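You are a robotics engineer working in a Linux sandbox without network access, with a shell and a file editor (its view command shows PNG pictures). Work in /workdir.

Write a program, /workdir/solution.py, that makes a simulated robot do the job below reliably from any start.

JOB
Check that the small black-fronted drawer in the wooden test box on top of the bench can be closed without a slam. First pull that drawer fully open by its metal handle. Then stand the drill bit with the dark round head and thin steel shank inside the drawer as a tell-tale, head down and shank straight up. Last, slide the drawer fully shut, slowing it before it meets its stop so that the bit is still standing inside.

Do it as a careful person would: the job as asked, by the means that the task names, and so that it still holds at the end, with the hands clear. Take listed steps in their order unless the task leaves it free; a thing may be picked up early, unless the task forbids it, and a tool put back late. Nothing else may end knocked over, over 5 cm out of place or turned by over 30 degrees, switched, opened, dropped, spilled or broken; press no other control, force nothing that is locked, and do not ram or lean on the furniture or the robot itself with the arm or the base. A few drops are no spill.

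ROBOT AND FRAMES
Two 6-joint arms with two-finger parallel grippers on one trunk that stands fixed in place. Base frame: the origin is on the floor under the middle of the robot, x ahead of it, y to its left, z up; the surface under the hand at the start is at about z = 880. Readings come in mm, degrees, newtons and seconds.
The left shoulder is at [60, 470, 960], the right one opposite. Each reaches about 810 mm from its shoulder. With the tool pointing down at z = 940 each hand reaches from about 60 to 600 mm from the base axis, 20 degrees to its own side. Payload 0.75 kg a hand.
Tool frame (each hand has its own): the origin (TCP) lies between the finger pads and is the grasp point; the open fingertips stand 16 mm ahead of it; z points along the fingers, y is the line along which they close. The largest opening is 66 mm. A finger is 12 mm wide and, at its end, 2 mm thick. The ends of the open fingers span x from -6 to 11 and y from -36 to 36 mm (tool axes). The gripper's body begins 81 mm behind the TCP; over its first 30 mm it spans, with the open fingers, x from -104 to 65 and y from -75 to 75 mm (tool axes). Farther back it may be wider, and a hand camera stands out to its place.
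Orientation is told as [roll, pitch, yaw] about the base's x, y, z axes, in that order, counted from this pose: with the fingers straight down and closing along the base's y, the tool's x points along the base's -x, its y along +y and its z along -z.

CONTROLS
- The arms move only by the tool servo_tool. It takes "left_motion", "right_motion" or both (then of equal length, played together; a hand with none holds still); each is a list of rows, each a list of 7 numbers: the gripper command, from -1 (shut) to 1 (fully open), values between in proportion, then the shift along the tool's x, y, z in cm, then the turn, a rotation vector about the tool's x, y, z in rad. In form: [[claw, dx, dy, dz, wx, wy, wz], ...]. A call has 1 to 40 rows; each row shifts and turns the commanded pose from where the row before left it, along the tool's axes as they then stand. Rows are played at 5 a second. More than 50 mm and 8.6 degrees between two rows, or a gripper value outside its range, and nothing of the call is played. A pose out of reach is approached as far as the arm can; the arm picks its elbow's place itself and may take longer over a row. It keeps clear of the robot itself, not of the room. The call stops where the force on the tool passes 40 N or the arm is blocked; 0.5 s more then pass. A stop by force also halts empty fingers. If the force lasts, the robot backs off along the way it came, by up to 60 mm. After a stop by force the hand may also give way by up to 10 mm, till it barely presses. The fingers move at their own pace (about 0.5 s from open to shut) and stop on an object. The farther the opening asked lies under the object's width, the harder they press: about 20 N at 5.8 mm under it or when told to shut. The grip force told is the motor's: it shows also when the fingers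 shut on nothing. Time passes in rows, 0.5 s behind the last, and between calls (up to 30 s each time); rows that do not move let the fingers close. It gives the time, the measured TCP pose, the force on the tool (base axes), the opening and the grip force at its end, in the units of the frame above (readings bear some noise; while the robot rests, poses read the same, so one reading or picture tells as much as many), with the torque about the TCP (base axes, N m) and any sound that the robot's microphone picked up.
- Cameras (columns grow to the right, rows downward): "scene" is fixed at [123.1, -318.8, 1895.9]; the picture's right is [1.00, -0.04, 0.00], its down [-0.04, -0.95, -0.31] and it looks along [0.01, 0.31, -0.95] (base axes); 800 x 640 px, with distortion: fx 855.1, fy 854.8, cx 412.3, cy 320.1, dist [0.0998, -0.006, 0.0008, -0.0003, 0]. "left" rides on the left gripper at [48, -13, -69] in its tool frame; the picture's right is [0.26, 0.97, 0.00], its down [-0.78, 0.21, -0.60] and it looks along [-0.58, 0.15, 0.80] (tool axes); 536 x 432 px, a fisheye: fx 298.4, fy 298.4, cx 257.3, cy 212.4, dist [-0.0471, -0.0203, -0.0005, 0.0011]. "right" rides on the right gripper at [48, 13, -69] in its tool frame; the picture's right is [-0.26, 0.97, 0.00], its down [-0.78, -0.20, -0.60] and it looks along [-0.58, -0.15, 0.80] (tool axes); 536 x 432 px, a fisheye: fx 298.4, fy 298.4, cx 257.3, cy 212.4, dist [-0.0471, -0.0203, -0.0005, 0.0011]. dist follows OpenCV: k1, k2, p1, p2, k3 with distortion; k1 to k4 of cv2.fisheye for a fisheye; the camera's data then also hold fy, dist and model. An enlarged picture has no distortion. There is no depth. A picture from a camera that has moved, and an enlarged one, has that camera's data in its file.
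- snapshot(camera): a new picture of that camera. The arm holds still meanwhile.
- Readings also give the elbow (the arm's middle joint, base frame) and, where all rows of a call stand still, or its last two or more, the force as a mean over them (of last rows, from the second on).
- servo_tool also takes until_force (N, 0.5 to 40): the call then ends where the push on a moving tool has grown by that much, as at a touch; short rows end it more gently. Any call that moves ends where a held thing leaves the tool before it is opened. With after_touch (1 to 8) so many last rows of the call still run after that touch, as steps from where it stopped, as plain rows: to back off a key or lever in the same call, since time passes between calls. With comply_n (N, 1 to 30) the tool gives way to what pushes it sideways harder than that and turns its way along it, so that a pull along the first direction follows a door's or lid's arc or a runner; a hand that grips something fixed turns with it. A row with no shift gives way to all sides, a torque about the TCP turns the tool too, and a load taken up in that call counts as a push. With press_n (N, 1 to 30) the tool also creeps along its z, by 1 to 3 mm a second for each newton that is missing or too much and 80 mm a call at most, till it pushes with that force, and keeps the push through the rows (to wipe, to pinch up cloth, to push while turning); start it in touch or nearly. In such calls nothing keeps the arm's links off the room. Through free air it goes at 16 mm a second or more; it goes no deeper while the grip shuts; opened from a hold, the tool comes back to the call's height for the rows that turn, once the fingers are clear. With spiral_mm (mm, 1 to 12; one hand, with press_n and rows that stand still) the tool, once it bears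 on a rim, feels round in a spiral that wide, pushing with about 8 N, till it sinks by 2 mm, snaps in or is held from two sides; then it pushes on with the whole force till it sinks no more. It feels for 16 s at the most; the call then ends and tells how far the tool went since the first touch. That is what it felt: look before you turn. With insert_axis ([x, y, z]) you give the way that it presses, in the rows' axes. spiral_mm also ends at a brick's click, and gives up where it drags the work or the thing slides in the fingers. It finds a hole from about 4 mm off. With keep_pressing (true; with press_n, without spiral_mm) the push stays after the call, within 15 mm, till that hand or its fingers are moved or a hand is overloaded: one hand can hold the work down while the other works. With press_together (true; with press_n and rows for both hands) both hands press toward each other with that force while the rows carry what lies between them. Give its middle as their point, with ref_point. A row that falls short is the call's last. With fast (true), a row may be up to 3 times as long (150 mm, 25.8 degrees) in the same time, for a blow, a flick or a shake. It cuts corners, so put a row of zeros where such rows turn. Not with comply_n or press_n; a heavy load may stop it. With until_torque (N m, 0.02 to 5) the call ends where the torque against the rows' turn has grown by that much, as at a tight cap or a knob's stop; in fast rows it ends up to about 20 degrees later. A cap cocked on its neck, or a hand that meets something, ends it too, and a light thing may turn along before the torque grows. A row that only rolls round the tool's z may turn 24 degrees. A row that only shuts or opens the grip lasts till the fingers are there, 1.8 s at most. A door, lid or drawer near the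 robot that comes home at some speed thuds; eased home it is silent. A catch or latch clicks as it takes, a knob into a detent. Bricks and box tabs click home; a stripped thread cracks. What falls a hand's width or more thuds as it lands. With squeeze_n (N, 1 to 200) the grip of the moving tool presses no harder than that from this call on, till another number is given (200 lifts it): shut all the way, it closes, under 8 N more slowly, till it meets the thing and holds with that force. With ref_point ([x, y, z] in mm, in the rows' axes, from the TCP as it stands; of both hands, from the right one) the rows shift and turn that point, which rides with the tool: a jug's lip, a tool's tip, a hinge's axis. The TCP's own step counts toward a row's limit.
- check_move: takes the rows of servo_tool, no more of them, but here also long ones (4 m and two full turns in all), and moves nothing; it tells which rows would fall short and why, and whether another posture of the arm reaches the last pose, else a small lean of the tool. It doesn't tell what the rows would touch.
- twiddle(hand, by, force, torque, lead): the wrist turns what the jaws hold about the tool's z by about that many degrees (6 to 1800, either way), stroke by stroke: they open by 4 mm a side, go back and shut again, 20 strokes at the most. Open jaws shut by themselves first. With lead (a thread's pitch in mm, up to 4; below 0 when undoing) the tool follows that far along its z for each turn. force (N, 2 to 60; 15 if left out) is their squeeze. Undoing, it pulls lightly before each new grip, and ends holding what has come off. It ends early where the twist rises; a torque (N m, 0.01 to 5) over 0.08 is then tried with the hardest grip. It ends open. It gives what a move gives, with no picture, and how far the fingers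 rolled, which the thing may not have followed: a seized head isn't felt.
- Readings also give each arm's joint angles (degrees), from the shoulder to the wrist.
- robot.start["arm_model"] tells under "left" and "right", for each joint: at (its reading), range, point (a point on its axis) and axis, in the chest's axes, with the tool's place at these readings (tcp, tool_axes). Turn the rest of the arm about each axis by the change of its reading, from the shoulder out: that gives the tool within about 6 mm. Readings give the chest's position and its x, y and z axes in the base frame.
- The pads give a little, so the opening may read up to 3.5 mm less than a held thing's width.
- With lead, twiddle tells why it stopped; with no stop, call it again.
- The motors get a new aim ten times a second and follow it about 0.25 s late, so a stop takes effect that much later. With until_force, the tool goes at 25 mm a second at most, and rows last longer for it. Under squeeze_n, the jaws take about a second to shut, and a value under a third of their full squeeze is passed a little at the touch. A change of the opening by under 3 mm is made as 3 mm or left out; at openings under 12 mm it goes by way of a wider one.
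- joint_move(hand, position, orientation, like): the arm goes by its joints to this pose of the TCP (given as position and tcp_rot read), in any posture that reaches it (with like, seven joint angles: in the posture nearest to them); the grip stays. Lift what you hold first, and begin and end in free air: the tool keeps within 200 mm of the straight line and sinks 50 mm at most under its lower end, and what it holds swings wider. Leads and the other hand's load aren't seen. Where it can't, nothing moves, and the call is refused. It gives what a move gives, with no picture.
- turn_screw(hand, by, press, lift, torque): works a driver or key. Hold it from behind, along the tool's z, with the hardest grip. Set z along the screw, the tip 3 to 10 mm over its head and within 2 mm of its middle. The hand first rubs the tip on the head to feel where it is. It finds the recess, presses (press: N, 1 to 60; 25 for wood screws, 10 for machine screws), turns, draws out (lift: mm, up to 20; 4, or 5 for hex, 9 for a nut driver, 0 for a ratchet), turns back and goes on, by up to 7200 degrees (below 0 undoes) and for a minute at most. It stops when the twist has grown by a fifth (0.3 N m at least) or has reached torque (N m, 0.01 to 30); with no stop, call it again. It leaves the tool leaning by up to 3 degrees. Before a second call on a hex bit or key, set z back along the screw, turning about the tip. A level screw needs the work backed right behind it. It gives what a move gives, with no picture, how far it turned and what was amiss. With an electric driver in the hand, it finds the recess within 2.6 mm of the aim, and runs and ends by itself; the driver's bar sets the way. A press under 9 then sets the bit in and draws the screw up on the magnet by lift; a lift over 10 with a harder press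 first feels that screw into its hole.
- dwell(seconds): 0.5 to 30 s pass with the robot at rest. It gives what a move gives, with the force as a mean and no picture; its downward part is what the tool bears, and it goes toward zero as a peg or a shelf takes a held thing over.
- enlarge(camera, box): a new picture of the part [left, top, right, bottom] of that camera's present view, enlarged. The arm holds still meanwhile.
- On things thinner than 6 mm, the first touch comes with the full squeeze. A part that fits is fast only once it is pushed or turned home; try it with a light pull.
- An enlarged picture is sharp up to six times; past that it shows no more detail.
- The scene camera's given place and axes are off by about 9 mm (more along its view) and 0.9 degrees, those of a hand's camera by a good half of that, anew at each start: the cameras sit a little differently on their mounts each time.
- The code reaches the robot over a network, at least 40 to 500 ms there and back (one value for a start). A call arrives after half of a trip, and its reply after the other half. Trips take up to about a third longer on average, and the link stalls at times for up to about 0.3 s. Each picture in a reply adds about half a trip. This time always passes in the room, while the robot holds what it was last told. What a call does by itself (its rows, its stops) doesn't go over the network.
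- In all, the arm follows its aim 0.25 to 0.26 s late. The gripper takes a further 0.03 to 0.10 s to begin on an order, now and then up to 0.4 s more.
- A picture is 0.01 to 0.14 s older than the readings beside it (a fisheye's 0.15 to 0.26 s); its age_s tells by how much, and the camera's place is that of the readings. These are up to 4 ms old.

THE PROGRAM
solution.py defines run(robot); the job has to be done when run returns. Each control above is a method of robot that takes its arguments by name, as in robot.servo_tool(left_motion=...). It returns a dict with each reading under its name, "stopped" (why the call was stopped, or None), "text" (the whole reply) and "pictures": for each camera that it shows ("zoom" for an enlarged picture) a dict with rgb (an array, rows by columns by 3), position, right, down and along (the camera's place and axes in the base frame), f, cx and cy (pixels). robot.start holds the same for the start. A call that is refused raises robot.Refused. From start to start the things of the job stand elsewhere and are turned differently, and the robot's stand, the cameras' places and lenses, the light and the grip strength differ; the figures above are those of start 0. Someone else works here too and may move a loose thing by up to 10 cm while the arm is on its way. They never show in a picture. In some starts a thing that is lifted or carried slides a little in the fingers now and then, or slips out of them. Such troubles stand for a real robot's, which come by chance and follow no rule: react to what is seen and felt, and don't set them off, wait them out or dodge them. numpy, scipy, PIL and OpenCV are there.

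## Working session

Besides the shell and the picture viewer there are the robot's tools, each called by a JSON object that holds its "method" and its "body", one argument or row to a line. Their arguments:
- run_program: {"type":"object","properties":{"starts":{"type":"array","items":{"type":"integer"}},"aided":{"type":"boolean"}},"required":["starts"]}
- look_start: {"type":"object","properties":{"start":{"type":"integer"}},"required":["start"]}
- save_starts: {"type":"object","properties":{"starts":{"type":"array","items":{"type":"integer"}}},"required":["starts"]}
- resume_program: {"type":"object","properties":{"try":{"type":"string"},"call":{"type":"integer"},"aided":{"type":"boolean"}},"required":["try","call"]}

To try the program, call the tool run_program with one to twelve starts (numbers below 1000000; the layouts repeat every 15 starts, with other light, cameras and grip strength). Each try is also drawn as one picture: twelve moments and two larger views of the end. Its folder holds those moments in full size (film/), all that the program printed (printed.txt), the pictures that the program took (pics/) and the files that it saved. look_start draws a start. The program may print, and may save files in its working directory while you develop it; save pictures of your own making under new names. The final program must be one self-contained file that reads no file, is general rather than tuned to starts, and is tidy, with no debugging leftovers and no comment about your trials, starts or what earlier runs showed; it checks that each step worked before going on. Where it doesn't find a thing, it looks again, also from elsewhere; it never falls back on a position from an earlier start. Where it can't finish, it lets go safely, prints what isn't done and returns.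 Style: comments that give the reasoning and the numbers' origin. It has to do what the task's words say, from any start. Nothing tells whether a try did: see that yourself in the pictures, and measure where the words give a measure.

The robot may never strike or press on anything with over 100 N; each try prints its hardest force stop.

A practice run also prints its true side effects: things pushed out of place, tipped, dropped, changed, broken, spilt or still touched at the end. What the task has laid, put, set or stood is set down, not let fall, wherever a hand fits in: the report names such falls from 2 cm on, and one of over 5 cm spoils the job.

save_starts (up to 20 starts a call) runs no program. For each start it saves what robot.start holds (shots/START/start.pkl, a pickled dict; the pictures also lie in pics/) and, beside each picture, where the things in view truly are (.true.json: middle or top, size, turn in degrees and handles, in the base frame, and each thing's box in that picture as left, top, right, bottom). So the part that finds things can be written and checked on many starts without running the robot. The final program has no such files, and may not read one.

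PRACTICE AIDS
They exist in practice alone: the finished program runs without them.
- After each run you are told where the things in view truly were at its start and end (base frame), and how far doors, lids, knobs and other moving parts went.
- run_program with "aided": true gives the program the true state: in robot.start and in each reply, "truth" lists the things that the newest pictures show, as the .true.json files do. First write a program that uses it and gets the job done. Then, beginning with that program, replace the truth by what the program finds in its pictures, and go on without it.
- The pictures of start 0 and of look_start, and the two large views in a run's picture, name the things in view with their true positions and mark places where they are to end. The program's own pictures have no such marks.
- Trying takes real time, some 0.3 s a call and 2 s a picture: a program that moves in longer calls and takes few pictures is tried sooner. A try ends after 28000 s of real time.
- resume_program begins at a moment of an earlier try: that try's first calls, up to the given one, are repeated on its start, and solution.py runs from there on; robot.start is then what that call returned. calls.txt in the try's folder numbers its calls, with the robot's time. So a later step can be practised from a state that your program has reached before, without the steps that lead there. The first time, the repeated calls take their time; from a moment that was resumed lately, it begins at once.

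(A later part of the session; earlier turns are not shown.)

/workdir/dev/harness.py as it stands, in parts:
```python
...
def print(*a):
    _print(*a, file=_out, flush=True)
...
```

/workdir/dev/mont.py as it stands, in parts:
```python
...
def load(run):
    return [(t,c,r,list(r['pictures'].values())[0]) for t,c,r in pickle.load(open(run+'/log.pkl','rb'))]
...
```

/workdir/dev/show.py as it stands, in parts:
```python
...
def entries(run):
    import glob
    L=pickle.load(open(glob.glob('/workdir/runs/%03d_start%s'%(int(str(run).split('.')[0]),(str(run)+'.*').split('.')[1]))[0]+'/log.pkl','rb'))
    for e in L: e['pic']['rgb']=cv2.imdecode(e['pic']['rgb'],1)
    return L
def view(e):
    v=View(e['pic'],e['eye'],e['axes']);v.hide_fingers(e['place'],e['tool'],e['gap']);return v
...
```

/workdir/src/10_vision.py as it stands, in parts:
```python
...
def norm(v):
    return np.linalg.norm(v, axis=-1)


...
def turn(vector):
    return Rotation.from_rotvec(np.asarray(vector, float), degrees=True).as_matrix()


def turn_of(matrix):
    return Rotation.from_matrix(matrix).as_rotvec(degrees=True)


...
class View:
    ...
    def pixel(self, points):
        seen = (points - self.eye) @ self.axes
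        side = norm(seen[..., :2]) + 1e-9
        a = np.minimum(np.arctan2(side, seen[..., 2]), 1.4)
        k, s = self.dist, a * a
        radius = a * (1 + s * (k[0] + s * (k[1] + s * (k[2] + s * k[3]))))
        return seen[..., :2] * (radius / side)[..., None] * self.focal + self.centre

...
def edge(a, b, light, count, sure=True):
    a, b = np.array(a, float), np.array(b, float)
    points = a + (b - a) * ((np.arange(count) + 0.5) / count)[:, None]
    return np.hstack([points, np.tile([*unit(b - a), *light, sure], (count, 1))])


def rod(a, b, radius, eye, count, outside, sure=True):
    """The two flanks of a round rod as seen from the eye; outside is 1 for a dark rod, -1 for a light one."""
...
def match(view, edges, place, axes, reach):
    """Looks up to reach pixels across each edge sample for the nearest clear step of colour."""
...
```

View /workdir/start0/pics/000_scene.png

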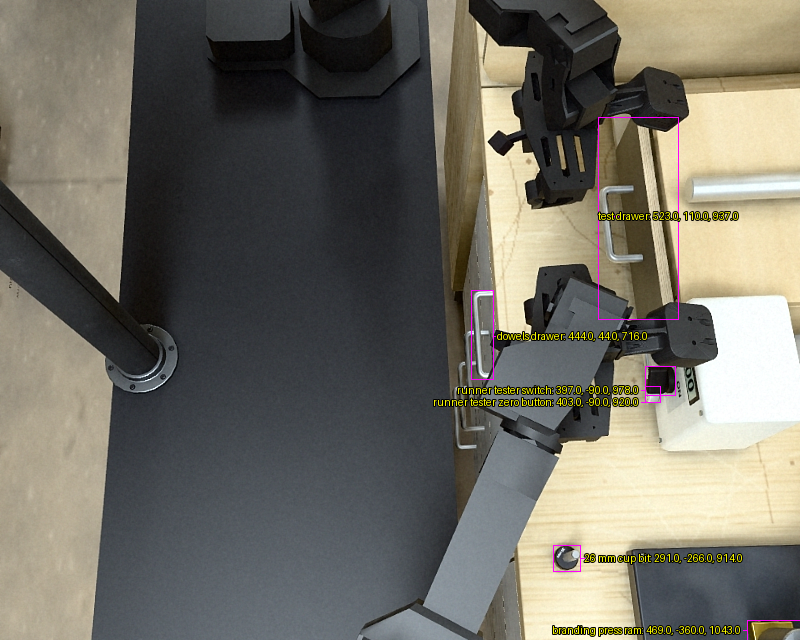

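```bash
cd /workdir; cat runs/010_start0/trace.txt; ls runs/010_start0 runs/010_start0/film; cat dev/geo.py
```

```text
  1 R draw_hands_back<<module> t2 p[ 190.9 -250.  1090.1] lag[-0.9  0.  -0.1] r0.4 F[ 5 11  7] g66.0
  2 L find_drawer<<module>     t5 p[ 194.6  136.8 1081.2] lag[0.4 3.2 3.8] r0.7 F[  1 -16   4] g66.0
  3   front err[ 6.1 -5.3 15.7] rot[ 1.4 -0.1 -1.8] panel 86/88 handle 24/40 0.0
  3   front err[ 6.2 -5.3 15.7] rot[ 1.4 -0.1 -1.8] panel 86/88 handle 24/40 0.0
  3   front err[-1.4 -5.8 17.5] rot[ 0.9 -1.6 -3.6] panel 81/88 handle 29/40 0.0
      front none
      front none
  3   front err[  3.9 -21.   15.7] rot[ 2.7 -0.9  2.3] panel 73/88 handle 28/40 0.0
  4 L grip_handle<open_drawer  t10 p[ 307.7  104.4 1042.5] lag[ 1.9 -2.5 -2.4] r0.2 F[-5 14 -5] g66.0
      front none
  6 L lower_to<grip_handle     t12 p[ 340.9  100.6 1002.3] lag[ 0.9  1.2 -7.4] r0.9 F[ 0 -4  7] g44.0
  7   front err[ 3.1 -0.5 12.6] rot[  2.9 -10.3  -1.8] panel 36/51 handle 17/40 0.0
  8 L lower_to<grip_handle     t14 p[352.7 106.  976. ] lag[-0.9  0.1 -6.6] r1.1 F[ 1 -3  7] g44.0
  9   front err[ 8.5 -5.1  6.7] rot[  2.2 -10.2  -3.3] panel 36/51 handle 22/40 0.0
 10 L bring<grip_handle        t16 p[371.  102.  956.6] lag[ 1.5 -0.5 -4.6] r0.4 F[-4  5  3] g44.0
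 11 L grip_handle<open_drawer  t17 p[370.  101.7 954.6] lag[ 2.5 -0.2 -2.6] r0.5 F[-5  9  2] g7.5
 12 L slide<open_drawer        t20 p[320.4 101.4 955.3] lag[-7.9  0.1 -3.3] r1.2 F[  9 -12   4] g7.3
 13 L slide<open_drawer        t22 p[264.5 101.2 955.7] lag[-7.4  0.3 -3.7] r1.4 F[  6 -11   4] g7.3
 14 L slide<open_drawer        t24 p[219.1 101.1 956. ] lag[-6.5  0.4 -4. ] r1.6 F[  6 -12   4] g7.3
 15 L slide<open_drawer        t26 p[177.1 100.9 955.8] lag[-3.6  0.6 -3.8] r1.6 F[5 0 0] g7.3
 16 L slide<open_drawer        t28 p[158.7 101.1 956. ] lag[-3.3  0.4 -4. ] r1.5 F[5 6 0] g7.3
 17 L feel<slide               t30 p[156.  101.  955.8] lag[-3.6  0.5 -3.8] r1.6 F[7 6 0] g7.3
 18 L feel<slide               t31 p[152.9 101.1 956.2] lag[-3.5  0.4 -4.2] r1.6 F[6 9 0] g7.3
 19 L feel<slide               t32 p[149.9 101.1 956. ] lag[-3.5  0.4 -4. ] r1.5 F[6 9 0] g7.3
 20 L feel<slide               t33 p[149.2 101.  956.2] lag[-5.8  0.5 -4.2] r1.6 F[10  8  0] g7.3
 21 L feel<slide               t35 p[149.1 101.1 956.2] lag[-8.7  0.4 -4.2] r1.6 F[14  5  0] g7.3
 22 L feel<slide               t36 p[149.  101.1 956.2] lag[-11.6   0.4  -4.2] r1.9 F[17  4  0] g7.3
 23 L feel<slide               t37 p[149.2 101.  956.2] lag[-3.7  0.5 -4.2] r1.9 F[3 0 0] g7.3
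 24 L withdraw<let_handle_go   t39 p[145.3 101.2 954.5] lag[ 0.2  0.3 -2.5] r1.0 F[ 0 -5  2] g44.4
 25 L withdraw<let_handle_go   t40 p[145.3 103.8 955.3] lag[ 0.2 -2.3  7.2] r1.6 F[ 1 -2 -8] g44.4
 26 L withdraw<let_handle_go   t43 p[  79.6  103.5 1006.8] lag[ 0.6 -0.8 10.2] r1.6 F[ 3  2 -8] g44.4
 27   front err[ 3.7 -6.9 10.7] rot[ 1.2 -2.6 -1.6] panel 53/53 handle 32/40 220.0
The drawer is open by 221 mm.
 28 L open_drawer<<module>     t44 p[  79.3  170.1 1013.7] lag[0.9 2.6 3.3] r1.0 F[ -5 -14  -1] g44.4
 29 R find_bit<<module>        t46 p[ 202.7 -179.3 1092.8] lag[ 1.3  3.9 -1.3] r0.1 F[ -2 -12  -6] g66.0
 30   bit err[  2.4 -20.  -16.8] lean[-2.9  4.9] head 33/33 shank 37/42 ([291.0, -266.0, 914.0], 0)
plan (np.float64(28.0), np.float64(18.19522001834853), array([ -79.2, -393. ,  -68. ]), np.float64(35.0)) (np.float64(28.0), np.float64(15.889223695340174), array([-65.,  -4., -29.]), np.float64(70.0))
 31 R pick_bit<<module>        t50 p[ 243.1 -322.7 1011.8] lag[ 0.4 -1.6 -0.2] r0.4 F[6 8 5] g66.0
 32   bit err[ -2.1  -4.9 -13.9] lean[-2.7 -3.9] head 33/33 shank 38/42 ([291.0, -266.0, 914.0], 0)
 33 R lower_to<pick_bit        t52 p[ 266.3 -286.9  967.8] lag[-1.2  0.3 -5.8] r1.2 F[ 1 -1  8] g36.0
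 34   bit err[ 2.5 -6.2 -8.7] lean[4.8 1.3] head 33/33 shank 41/42 ([291.0, -266.0, 914.0], 0)
 35 R lower_to<pick_bit        t54 p[ 284.6 -279.8  942.2] lag[ 3.   1.9 -1.5] r0.5 F[-10  -6  -2] g36.0
 36   bit err[ 1.5 -4.8 -5.5] lean[4.6 1.3] head 32/32 shank 39/42 ([291.0, -266.0, 914.0], 0)
 37 R bring<pick_bit           t56 p[ 296.  -270.1  931.3] lag[ 3.4  2.  -1.3] r0.4 F[-10  -4   0] g36.0
 38 R pick_bit<<module>        t57 p[ 297.1 -270.2  931.5] lag[ 2.3  2.1 -1.5] r0.2 F[-6 -7  1] g8.8
 39   bit err[ 3.5 -4.6 -6.1] lean[8.4 2. ] head 33/33 shank 19/21 ([292.0, -266.0, 915.0], 0)
held (array([24.4, -0.2, 44.2]), array([-0.5, -0. , -0.9]))
 40 R pick_bit<<module>        t60 p[ 297.7 -269.8  982.7] lag[1.7 1.7 7.3] r1.2 F[  2   2 -11] g8.8
 41   bit err[ 2.9 -3.7 -5.7] lean[9.3 2.7] head 33/33 shank 20/21 ([293.0, -267.0, 966.0], 1)
held (array([24.3, -0.2, 44.2]), array([-0.5, -0. , -0.9]))
 42 R stand_bit<<module>       t64 p[297.3 -63.5 983.6] lag[ 0.1  2.9 -3. ] r0.4 F[ -8 -13  -5] g8.8
 43 R stand_bit<<module>       t66 p[ 293.   -50.6 1079.1] lag[-0.6 -0.   4.5] r0.5 F[-5 -9 -9] g8.8
 44   bit err[ 3.9 -4.8 -4.6] lean[5.9 7.1] head 31/32 shank 19/21 ([287.0, -47.0, 1061.0], 1)
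held (array([24.3, -0.2, 44.2]), array([-0.5, -0. , -0.9]))
 45 R stand_bit<<module>       t69 p[ 311.8   61.1 1077.7] lag[-0.1  1.4 -1.9] r0.3 F[-11 -25 -13] g8.8
 46   bit err[ 5.3 -5.3 -4.9] lean[4.9 4.9] head 32/32 shank 20/21 ([305.0, 66.0, 1060.0], 2)
held (array([24.4, -0.2, 44.3]), array([-0.5, -0. , -0.8]))
 47 R stand_bit<<module>       t72 p[ 312.8   99.1 1031.1] lag[-1.8  2.6 -1.1] r0.6 F[-11 -26  -9] g8.8
 48 R stand_bit<<module>       t74 p[313.4 102.7 999.6] lag[-1.4  1.8 -4.8] r0.4 F[-4 -7  1] g8.8
 49   bit err[ 5.5 -5.3 -4.2] lean[5.1 5.3] head 32/32 shank 19/21 ([306.0, 107.0, 981.0], 1)
held (array([24.4, -0.2, 44. ]), array([-0.5, -0. , -0.9]))
 50 R feel<stand_bit           t76 p[313.4 103.7 995.8] lag[-1.4  0.8 -4. ] r0.4 F[3 6 6] g8.8
 51 R feel<stand_bit           t77 p[313.4 103.4 990.6] lag[-1.4  1.1 -1.8] r0.3 F[4 8 5] g8.8
 52 R feel<stand_bit           t78 p[313.4 103.9 987.3] lag[-1.4  0.6 -1.5] r0.4 F[5 8 6] g8.8
 53 R feel<stand_bit           t79 p[313.5 104.4 985.9] lag[-1.5  0.1 -3.1] r0.4 F[4 6 6] g8.8
 54 R feel<stand_bit           t81 p[313.5 104.7 983.4] lag[-1.5 -0.2 -3.6] r0.4 F[3 3 6] g8.8
 55 R feel<stand_bit           t82 p[313.3 104.6 979.3] lag[-1.3 -0.1 -2.5] r0.4 F[ 1 -1  2] g8.8
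 56 R feel<stand_bit           t83 p[313.3 104.8 976.1] lag[-1.3 -0.3 -2.3] r0.4 F[4 8 6] g8.8
 57 R feel<stand_bit           t84 p[313.3 104.7 972. ] lag[-1.3 -0.2 -1.2] r0.4 F[ 5 11  7] g8.8
 58 R feel<stand_bit           t86 p[314.1 106.3 971.8] lag[-2.1 -1.8 -4. ] r0.7 F[ 8 16 11] g8.8
 59 R feel<stand_bit           t87 p[314.3 106.8 971.7] lag[-2.3 -2.3 -6.9] r0.8 F[ 6 13 10] g8.8
 60 R feel<stand_bit           t88 p[314.6 107.3 970.7] lag[-2.6 -2.8 -8.9] r1.0 F[ 6 13 12] g8.8
 61 R feel<stand_bit           t90 p[314.7 107.2 966.9] lag[-2.7 -2.7 -8.1] r1.1 F[11 21 14] g8.8
 62 R feel<stand_bit           t91 p[314.9 107.8 966.6] lag[ -2.9  -3.3 -10.8] r1.3 F[ 9 18 15] g8.8
 63 R feel<stand_bit           t92 p[313.7 105.7 966.3] lag[-1.7 -1.2 -3.3] r0.6 F[ -8 -20  -4] g8.8
 64   bit err[ 7.3 -0.3 -5.5] lean[ 9.8 16.1] head 29/32 shank 13/21 ([306.0, 108.0, 954.0], 0)
held (array([24.2,  0.2, 37.5]), array([-0.7, -0. , -0.7]))
foot [-66.5  -6.6 -35.6] [-65.  -4. -29.]
 65 R withdraw<stand_bit       t95 p[313.3 105.  966.6] lag[-1.3 -0.5 -3.6] r0.5 F[-10 -19  -6] g35.9
 66 R withdraw<stand_bit       t96 p[312.  104.7 974.2] lag[ 0.  -0.2  0.4] r0.4 F[-10 -23  -7] g35.9
 67 R withdraw<stand_bit       t98 p[304.7  88.4 997.1] lag[ 1.4 -3.8 23. ] r2.2 F[ 3  9 -6] g35.9
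 68   bit err[ 5.  -5.9 -5.4] lean[4.8 4.9] head 32/32 shank 33/42 ([305.0, 108.0, 953.0], 0)
stands (array([307.7,  99.8, 920.3]), array([0.1, 0.1, 1. ]))
 69 R stand_bit<<module>       t100 p[ 303.    76.1 1043.9] lag[-0.4 -3.5 23.5] r2.4 F[ 1  1 -8] g35.9
 70 R stand_bit<<module>       t103 p[ 203.7 -169.5 1087.7] lag[ 0.3 -5.9  3.8] r0.8 F[ 7 14  4] g35.9
 71 L grip_handle<shut_drawer  t104 p[  82.   103.5 1033. ] lag[ 1.9 -3.1 -0.8] r1.2 F[ 4 15 -5] g44.4
 72   front err[ 4.9 -5.2 11.3] rot[ 1.4 -3.  -1.3] panel 57/57 handle 33/40 220.0
 73 L lower_to<grip_handle     t106 p[116.1 101.4 993.5] lag[ 2.6  0.2 -4.8] r0.8 F[-3 -3  7] g44.4
 74   front err[ 3.8 -5.3  8.7] rot[ 1.5 -3.1 -1.8] panel 53/53 handle 36/40 220.0
 75 L lower_to<grip_handle     t108 p[133.3 101.2 972.1] lag[ 1.4  0.5 -4.2] r0.9 F[-2 -4  6] g44.4
 76   front err[ 3.9 -5.7  7.1] rot[ 1.3 -2.8 -2.2] panel 48/48 handle 33/40 220.0
 77 L bring<grip_handle        t110 p[149.4 100.4 960.3] lag[ 0.7  1.2 -5.1] r1.1 F[-1 -4  7] g44.4
 78 L grip_handle<shut_drawer  t111 p[148.7 100.9 958.8] lag[ 1.4  0.7 -3.6] r0.7 F[-2 -2  4] g9.9
 79 L slide<shut_drawer        t114 p[209.  100.8 958.6] lag[ 1.9  0.8 -3.4] r0.8 F[-4 -4  7] g9.9
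 80 L slide<shut_drawer        t116 p[250.1 101.2 958.4] lag[ 6.3  0.4 -3.2] r0.9 F[-6 12 -1] g9.9
 81 L slide<shut_drawer        t118 p[301.2 101.7 957.8] lag[ 4.6 -0.1 -2.6] r0.6 F[-9 13  1] g9.9
 82 L slide<shut_drawer        t120 p[338.6 102.  957.4] lag[ 5.5 -0.4 -2.2] r0.5 F[-10  14  -2] g9.9
 83 L slide<shut_drawer        t123 p[360.7 102.1 957.1] lag[ 5.3 -0.5 -1.9] r0.5 F[-12  14  -1] g9.9
 84 L feel<slide               t124 p[364.  102.1 957.3] lag[ 5.  -0.5 -2.1] r0.5 F[-11  14  -1] g9.9
 85 L feel<slide               t125 p[366.3 102.1 957. ] lag[ 5.7 -0.5 -1.8] r0.5 F[-11  15  -1] g9.9
 86 L feel<slide               t127 p[367.8 101.9 957.1] lag[ 7.2 -0.3 -1.9] r0.5 F[-13  10   3] g9.9
 87 L feel<slide               t128 p[367.9 101.9 957.1] lag[10.1 -0.3 -1.9] r0.6 F[-19  18   3] g9.9
 88 L feel<slide               t129 p[369.9 101.6 954.4] lag[11.1  0.   0.8] r0.8 F[-18  18  -1] g7.7
 89 L feel<slide               t130 p[370.3 101.4 953.9] lag[13.7  0.2  1.3] r0.9 F[-22  19   0] g7.5
 90 L feel<slide               t132 p[370.6 101.3 953.6] lag[6.1 0.3 1.6] r0.9 F[-8 10  1] g7.5
 91 L withdraw<let_handle_go   t133 p[374.  102.2 955.4] lag[ 2.7 -0.6 -0.2] r0.4 F[-6 12 -2] g44.4
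 92 L withdraw<let_handle_go   t134 p[374.3 103.2 957.7] lag[ 2.4 -1.6  5.7] r0.7 F[-4  8 -6] g44.4
 93 L withdraw<let_handle_go   t137 p[ 318.1  103.3 1014.2] lag[ 0.9 -0.9 11.5] r1.6 F[ 0  3 -8] g44.4
 94   front err[ 3.3 -0.7  8.9] rot[ 2.8 -3.1 -1.6] panel 55/55 handle 22/40 -0.0
The drawer went in by 222 mm.
runs/010_start0:
calls.txt
film
film.png
log.pkl
pics
printed.txt
solution.py
trace.txt

runs/010_start0/film:
00_0s.png
01_12s.png
02_24s.png
03_35s.png
04_46s.png
05_57s.png
06_74s.png
07_85s.png
08_95s.png
09_108s.png
10_123s.png
11_137s.png
import sys; sys.path.insert(0,'/workdir/dev')
from base import *; from mont import *
import json
def ray(pic,uv):
    uv=np.asarray(uv,float).reshape(-1,1,2);K=np.array([[pic['f'],0,pic['cx']],[0,pic.get('fy',pic['f']),pic['cy']],[0,0,1]])
    if pic.get('model')=='fisheye': n=cv2.fisheye.undistortPoints(uv,K,np.array(pic['dist'],float))
    else: n=cv2.undistortPoints(uv,K,np.array(pic['dist'],float) if pic.get('dist') is not None else None)
    n=n.reshape(-1,2);d=np.c_[n,np.ones(len(n))]@np.array([pic['right'],pic['down'],pic['along']])
    return d/np.linalg.norm(d,axis=1,keepdims=True)
def corr(pic,c):
    q=dict(pic);R=Rot.from_rotvec(c[:3],degrees=True).as_matrix()
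    for k in('right','down','along'): q[k]=R@np.array(pic[k])
    q['position']=np.array(pic['position'])+c[3:6];return q
def onplane(pic,uv,ax,val):
    d=ray(pic,uv);o=np.array(pic['position']);return o+d*((val-o[ax])/d[:,ax:ax+1])
def start(s): return pickle.load(open(f'/workdir/shots/{s}/start.pkl','rb'))
def truth(s):
    T={}
    for c in ['scene','left','right']:
        for t in json.load(open(f'/workdir/shots/{s}/pics/000_{c}.true.json'))['things']: T.setdefault(t['name'],t)
    return T
def grid(img,box,scale,out,step=10):
    c=cv2.resize(img[box[1]:box[3],box[0]:box[2]],None,fx=scale,fy=scale,interpolation=cv2.INTER_CUBIC).copy()
    for x in range((box[0]//step+1)*step,box[2],step):
        X=int((x-box[0]+.5)*scale);cv2.line(c,(X,0),(X,6),(0,255,0),1)
        if x%(step*5)==0: cv2.putText(c,str(x),(X-12,18),0,.4,(0,255,0),1)
    for y in range((box[1]//step+1)*step,box[3],step):
        Y=int((y-box[1]+.5)*scale);cv2.line(c,(0,Y),(6,Y),(0,255,0),1)
        if y%(step*5)==0: cv2.putText(c,str(y),(8,Y+4),0,.4,(0,255,0),1)
    cv2.imwrite(out,c[...,::-1])
def box_edges(lo,hi):
    import itertools
    C=np.array(list(itertools.product(*zip(lo,hi))),float)
    return [(C[i],C[j]) for i in range(8) for j in range(i) if (C[i]!=C[j]).sum()==1]
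def draw(img,pic,segs,col,R=np.eye(3),t=np.zeros(3),s=1):
    for a,b in segs:
        P=np.linspace(a,b,12)@R.T+t;u=(project(pic,P)+.5)*s-.5
        if ((P-pic['position'])@np.array(pic['along'])).min()<5 or np.abs(u).max()>2e4: continue
        cv2.polylines(img,[(u*16).astype(np.int32)],False,col,1,cv2.LINE_AA,4)
def bright(img,g=0.55): return (255*(img/255.)**g).astype(np.uint8)
from scipy.optimize import least_squares
def scene_corr(s):
    pic=start(s)['pictures']['scene'];obs=[]
    for t in json.load(open(f'/workdir/shots/{s}/pics/000_scene.true.json'))['things']:
        if 'box' in t and any(k in t['name'] for k in('switch','button','plaque')):
            b=t['box'];obs.append((((b[0]+b[2])/2-.5,(b[1]+b[3])/2-.5),t['centre']))
    f=lambda c:np.concatenate([(project(corr(pic,c),P)-u)/1. for u,P in obs]+[c[:3]/.9,c[3:]/6])
    o=least_squares(f,np.zeros(6));return corr(pic,o.x),o
```

```bash
cd /workdir; python3 dev/show.py 2 1.3 10.0:5,7,9,94; python3 - <<'E'
import json
for t in json.load(open('/workdir/shots/0/pics/000_scene.true.json'))['things']: print(t)
E
```

```text
{'name': 'test drawer', 'centre': [523.0, 110.0, 937.0], 'handles': [[368.0, 110.0, 948.0]], 'moves': 'slides', 'axis': [-1.0, 0.0, 0.0], 'now': 0.0, 'shut_open': [0.0, 220.0], 'box': [598, 117, 678, 319]}
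{'name': '26 mm cup bit', 'centre': [291.0, -266.0, 914.0], 'size': [26.0, 26.0, 69.0], 'yaw': -130.0, 'tilt': 0, 'foot_top_z': [880.0, 949.0], 'box': [553, 545, 580, 571]}
{'name': 'runner tester switch', 'centre': [397.0, -90.0, 978.0], 'handles': [[391.0, -90.0, 978.0]], 'moves': 'turns', 'axis': [1.0, 0.0, 0.0], 'pivot': [409.0, -90.0, 978.0], 'now': -0.0, 'shut_open': [0.0, 90.0], 'box': [645, 366, 675, 395]}
{'name': 'runner tester zero button', 'centre': [403.0, -90.0, 920.0], 'handles': [[397.0, -90.0, 920.0]], 'moves': 'slides', 'axis': [1.0, 0.0, 0.0], 'now': -0.0, 'shut_open': [0.0, 5.0], 'box': [645, 386, 660, 402]}
{'name': 'branding press ram', 'centre': [469.0, -360.0, 1043.0], 'moves': 'slides', 'axis': [0.0, 0.0, -1.0], 'now': -0.0, 'shut_open': [0.0, 44.0], 'box': [747, 620, 812, 655]}
{'name': 'blank plaque', 'centre': [289.0, -435.0, 889.0], 'size': [100.0, 70.0, 18.0], 'yaw': -90.0, 'tilt': 0, 'foot_top_z': [880.0, 898.0]}
{'name': 'dowels drawer', 'centre': [444.0, 44.0, 716.0], 'handles': [[226.0, 44.0, 740.0]], 'moves': 'slides', 'axis': [-1.0, 0.0, 0.0], 'now': 0.0, 'shut_open': [0.0, 336.0], 'box': [471, 290, 493, 379]}
{'name': 'die heater switch', 'centre': [347.0, -515.0, 928.0], 'handles': [[341.0, -515.0, 928.0]], 'moves': 'turns', 'axis': [1.0, 0.0, 0.0], 'pivot': [359.0, -515.0, 928.0], 'now': -0.0, 'shut_open': [0.0, 90.0]}
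```

View /workdir/view/a.png

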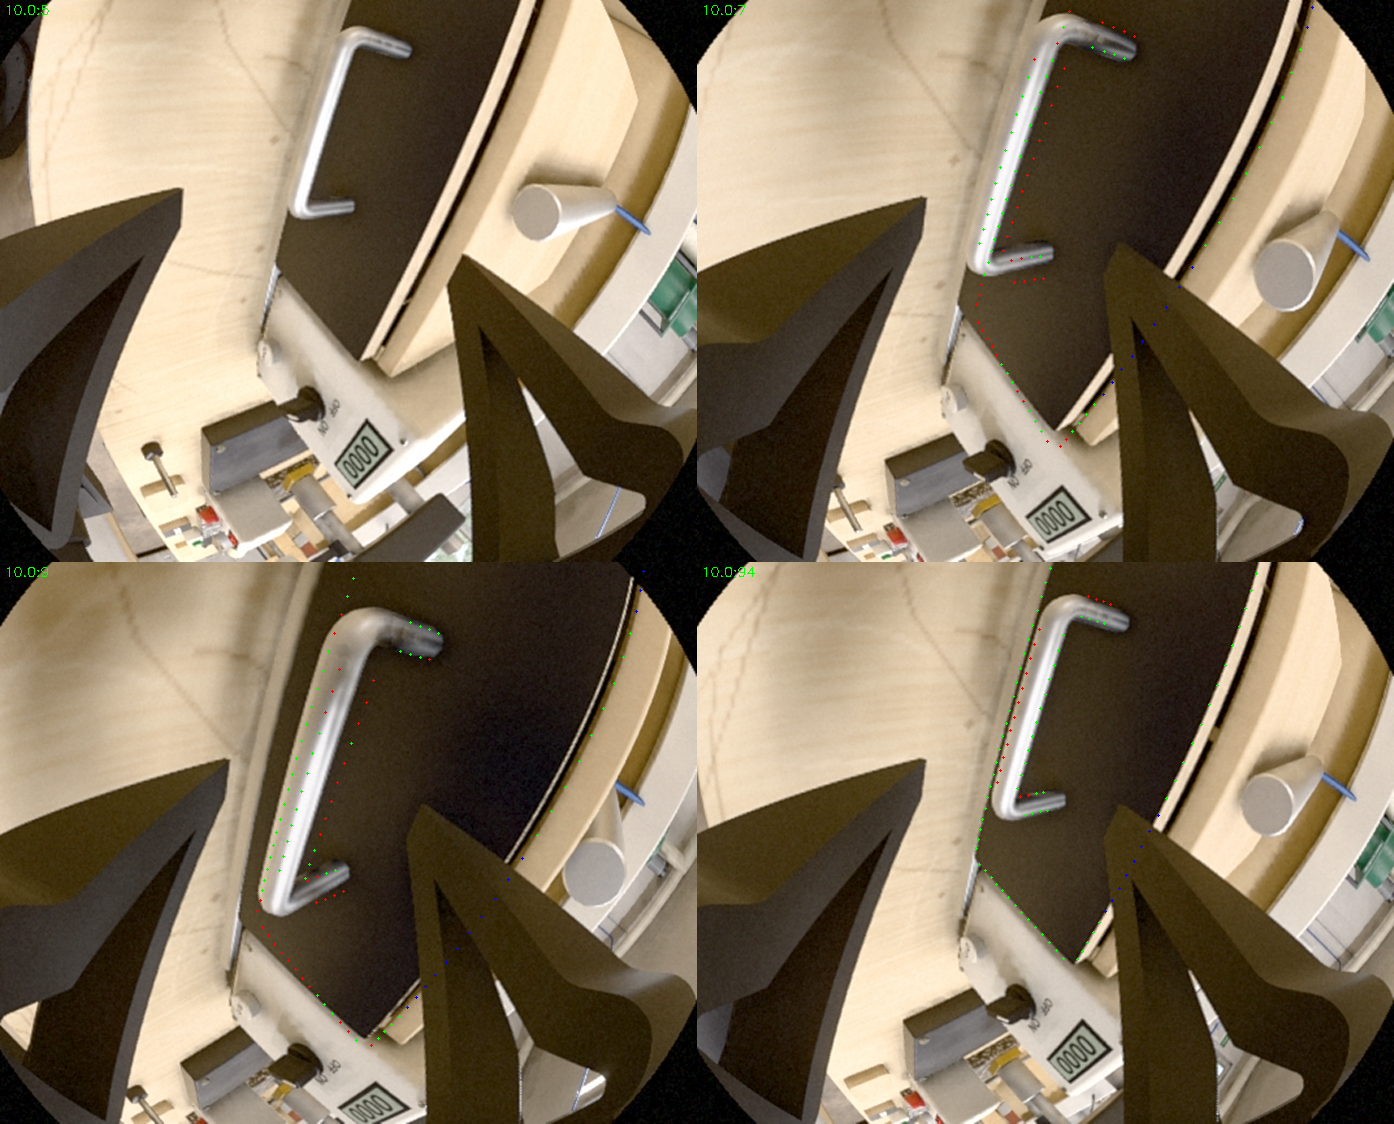

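```bash
cd /workdir; cat > dev/ba.py <<'E'
import sys; sys.path.insert(0,'/workdir/dev')
from show import *
import glob
np.set_printoptions(suppress=True,precision=2,linewidth=200)
P0=dict(fx=34,fy=124.5,top=49.5,bot=-49.5,r=4.3,leg=45,rl=4.3,lz=0)
def outline(P):
    def f(eye):
        x,y=P['fx'],P['fy']
        edges=[edge((x,4-y,P['bot']),(x,y-4,P['bot']),-Z,30),edge((x,4-y,P['top']),(x,y-4,P['top']),Z,30)]
        edges+=[edge((x,s*y,-45),(x,s*y,45),s*Y,14) for s in(-1,1)]
        edges+=[rod((0,-33,0),(0,33,0),P['r'],eye,12,-1)]
        edges+=[rod((12,s*P['leg'],0),(28,s*P['leg'],0),P['rl'],eye,4,-1) for s in(-1,1)]
        return np.vstack(edges)
    return f
V=[]
for run in ['9.7','10.0','10.1','10.2','10.3','10.4','10.5']:
    for e in entries(run):
        F=[f for f in e['fits'] if f[0]=='front']
        if not F: continue
        f=max(F,key=lambda f:f[4].sum())
        pn=f[3][:,0]>33
        if f[4][pn].sum()/f[5][pn].sum()>0.93: V.append([view(e),f[1],f[2],run,e['n']])
print(len(V))
P=dict(P0);keys=['fx','top','bot','r','leg','rl']
for it in range(4):
    O=[]
    for v in V:
        E=outline(P)((v[0].eye-v[1])@v[2]);t,a,o,fd,vis=match(v[0],E,v[1],v[2],6 if it<2 else 3);O.append((t,a,fd))
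    def res(x):
        Q=dict(P,**dict(zip(keys,x[:len(keys)])));R=[]
        for i,(v,(t,a,fd)) in enumerate(zip(V,O)):
            c=x[len(keys)+6*i:][:6];p=v[1]+c[:3];A=turn(c[3:])@v[2]
            E=outline(Q)((v[0].eye-p)@A)
            R.append(((v[0].pixel(E[:,:3]@A.T+p)-t)*a).sum(1)*fd);R.append(c/10)
        return np.concatenate(R)
    x0=np.r_[[P[k] for k in keys],np.zeros(6*len(V))]
    from scipy.sparse import lil_matrix
    n=len(res(x0))//len(V);S=lil_matrix((n*len(V),len(x0)));S[:,:len(keys)]=1
    for i in range(len(V)): S[n*i:n*i+n,len(keys)+6*i:len(keys)+6*i+6]=1
    o=least_squares(res,x0,loss='cauchy',f_scale=0.7,jac_sparsity=S,max_nfev=15,diff_step=None)
    P.update(zip(keys,o.x))
    for i,v in enumerate(V):
        c=o.x[len(keys)+6*i:][:6];v[1]=v[1]+c[:3];v[2]=turn(c[3:])@v[2]
    print({k:round(float(P[k]),2) for k in P},np.median(np.abs(o.fun[o.fun!=0])))
for v in V:
    E=outline(P)((v[0].eye-v[1])@v[2]);t,a,o,fd,vis=match(v[0],E,v[1],v[2],4)
    sl=[(0,30),(30,60),(60,74),(74,88),(88,100),(100,112),(112,116),(116,120),(120,124),(124,128)]
    print(v[3],v[4],'d%.0f'%norm(v[0].eye-v[1]),np.round(turn_of(v[2]),1),np.round([np.median(o[i:j][fd[i:j]]) if fd[i:j].any() else np.nan for i,j in sl],1))
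E
python3 dev/ba.py 2>&1 | tail -50
```

```text
36
{'fx': 34.38, 'fy': 124.5, 'top': 49.59, 'bot': -49.68, 'r': 4.57, 'leg': 44.94, 'rl': 4.25, 'lz': 0.0} 0.26299563956241423
{'fx': 34.56, 'fy': 124.5, 'top': 49.64, 'bot': -49.68, 'r': 4.65, 'leg': 44.97, 'rl': 4.24, 'lz': 0.0} 0.25549376253572176
{'fx': 34.7, 'fy': 124.5, 'top': 49.67, 'bot': -49.72, 'r': 4.68, 'leg': 44.94, 'rl': 4.3, 'lz': 0.0} 0.23866381543078014
{'fx': 34.82, 'fy': 124.5, 'top': 49.68, 'bot': -49.75, 'r': 4.7, 'leg': 44.95, 'rl': 4.3, 'lz': 0.0} 0.22853590774558813
9.7 3 d295 [-1.3  1.6 -1.7] [ 0.1  0.3 -0.2 -0.1 -1.   0.3  1.3  0.2  0.2  1.9]
9.7 28 d164 [-0.7 -0.4 -0.4] [ 0.  -0.1 -0.   nan  1.2  0.4 -0.4 -0.4  2.9  0.4]
9.7 67 d176 [-0.7 -0.5 -0.4] [-0.1 -0.1 -0.   nan  1.2  0.3  4.2 -0.2  2.7  0.3]
9.7 69 d128 [-0.6 -0.4 -0.5] [-0.   0.3 -0.1  nan  1.7  0.5 -0.8  0.2 -0.4 -1.1]
9.7 71 d102 [-0.7 -0.3 -0.7] [ 0.   0.1 -0.1  nan  1.6  0.4  0.2 -1.  -1.2 -1.8]
9.7 89 d152 [-0.1 -0.9 -0.3] [-0.1 -0.3  0.1  nan  0.4  0.1  nan  0.1  2.9  0. ]
10.0 3 d282 [ 1.4 -0.1 -1.8] [ 0.2  0.4 -0.5 -0.2 -1.1  0.4  nan -0.2  0.   0.6]
10.0 27 d155 [ 1.  -2.6 -1.8] [-0.   0.1  0.   nan  2.   0.4  nan -0.1 -0.1  1.5]
10.0 72 d169 [ 1.3 -2.9 -1.4] [0.  0.  0.1 nan 1.3 0.4 3.4 0.7 0.6 2. ]
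10.0 74 d120 [ 1.3 -2.8 -2. ] [ 0.1  0.1 -0.   nan  1.5  0.8  nan  0.2 -0.6 -1. ]
10.0 76 d96 [ 1.2 -2.8 -2.4] [-0.   0.2 -0.1  nan  1.7  0.4 -0.4 -1.3 -0.8 -2.4]
10.0 94 d145 [ 2.7 -3.  -1.8] [-0.  -0.1  0.   nan -0.1 -0.1 -0.6 -0.2  3.6  0.2]
10.1 5 d300 [ 3.6  2.9 -5.6] [ 0.1  0.5 -0.5 -0.1 -0.9  0.2  2.7 -1.2  0.5  1.5]
10.1 7 d181 [ 3.8 -0.4 -4.4] [-0.  -0.1  0.   nan  0.  -0.2  4.   0.1  3.6  0. ]
10.1 9 d134 [ 4.   0.  -4.1] [-0.1  0.   0.1  nan -0.5 -0.3 -1.6 -0.1  1.8  0.5]
10.1 11 d110 [ 3.9  0.3 -3.9] [-0.1  0.   0.1  nan -0.5 -0.3  nan  0.  -0.6 -0.7]
10.1 29 d173 [ 4.   0.5 -4.3] [-0.  -0.1  0.   nan  1.3  0.2  4.1 -0.3  2.1  0.6]
10.2 3 d374 [-0.6  3.4 -2.1] [ 0.3  0.5 -0.5 -0.2 -0.5  0.2  2.8 -0.  -0.   1.8]
10.2 5 d171 [-0.1 -0.9 -0.4] [-0.  -0.2  0.1  nan  0.5  0.   nan  0.4  2.4  0.1]
10.2 7 d126 [ 0.1 -1.3 -0.5] [-0.1  0.2  0.1  nan -0.2 -0.1 -1.9  0.4  1.1 -0.3]
10.2 9 d102 [-0.1 -0.9 -0.5] [-0.   0.1 -0.   nan -0.2 -0.2 -2.1 -0.1 -0.  -0.8]
10.2 28 d164 [-0.1 -0.6 -0.7] [-0.  -0.  -0.1  nan -0.2 -0.1  nan -0.2  2.3  0.3]
10.3 3 d341 [-4.2  1.6  1.9] [ 0.1  0.3 -0.3 -0.2 -0.9  0.2  3.2  0.   0.1  1.9]
10.3 7 d122 [-2.6 -1.   3.1] [ 0.  -0.   0.2  nan -0.5 -0.3 -0.8 -1.1  3.4  0.5]
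10.3 9 d105 [-1.7 -1.1  3.8] [ 0.   0.1 -0.1  nan -0.5 -0.3  0.5 -0.2 -0.5 -0.6]
10.3 27 d168 [-2.8 -2.   3.7] [ 0.  -0.1  0.1  nan  0.1 -0.  -0.4 -0.1  2.5  0.9]
10.3 69 d176 [-2.6 -1.8  4.1] [ 0.1 -0.1 -0.   nan  0.3  0.   3.2  1.   1.7  0.4]
10.3 71 d129 [-2.6 -1.9  3.7] [ 0.   0.2  0.   nan -0.3 -0.1  nan  0.3 -0.3 -1.2]
10.3 73 d105 [-2.7 -1.8  3.5] [ 0.   0.1 -0.1  nan -0.7 -0.3 -1.3 -0.4 -0.9 -1.3]
10.3 91 d151 [-1.8 -1.3  3.9] [ 0.  -0.2  0.1  nan  0.4  0.  -0.4  0.1  2.8  0.1]
10.4 3 d386 [1.7 3.3 0.3] [-0.1 -0.1  0.   0.1 -0.5 -0.6  3.3 -0.3 -0.9 -0.4]
10.5 3 d339 [-0.9  5.1  1.8] [ 0.2  0.4 -0.2 -0.2 -0.7  0.3  3.7 -0.1  0.2  1. ]
10.5 5 d170 [-1.4  1.5  2.7] [ 0.  -0.1  0.   nan  0.  -0.1  nan  0.1  3.8 -0.1]
10.5 7 d126 [-1.4  1.6  3.2] [ 0.   0.2 -0.   nan -0.2 -0.1  0.1  1.   0.6 -0.1]
10.5 9 d103 [-1.7  1.9  3.2] [-0.1 -0.1  0.1  nan -0.4 -0.1  0.5  0.1 -0.5 -1. ]
10.5 27 d160 [0.1 1.8 3. ] [-0.   0.2 -0.   nan -0.2  0.1 -0.8  0.5  1.7  0.5]
```

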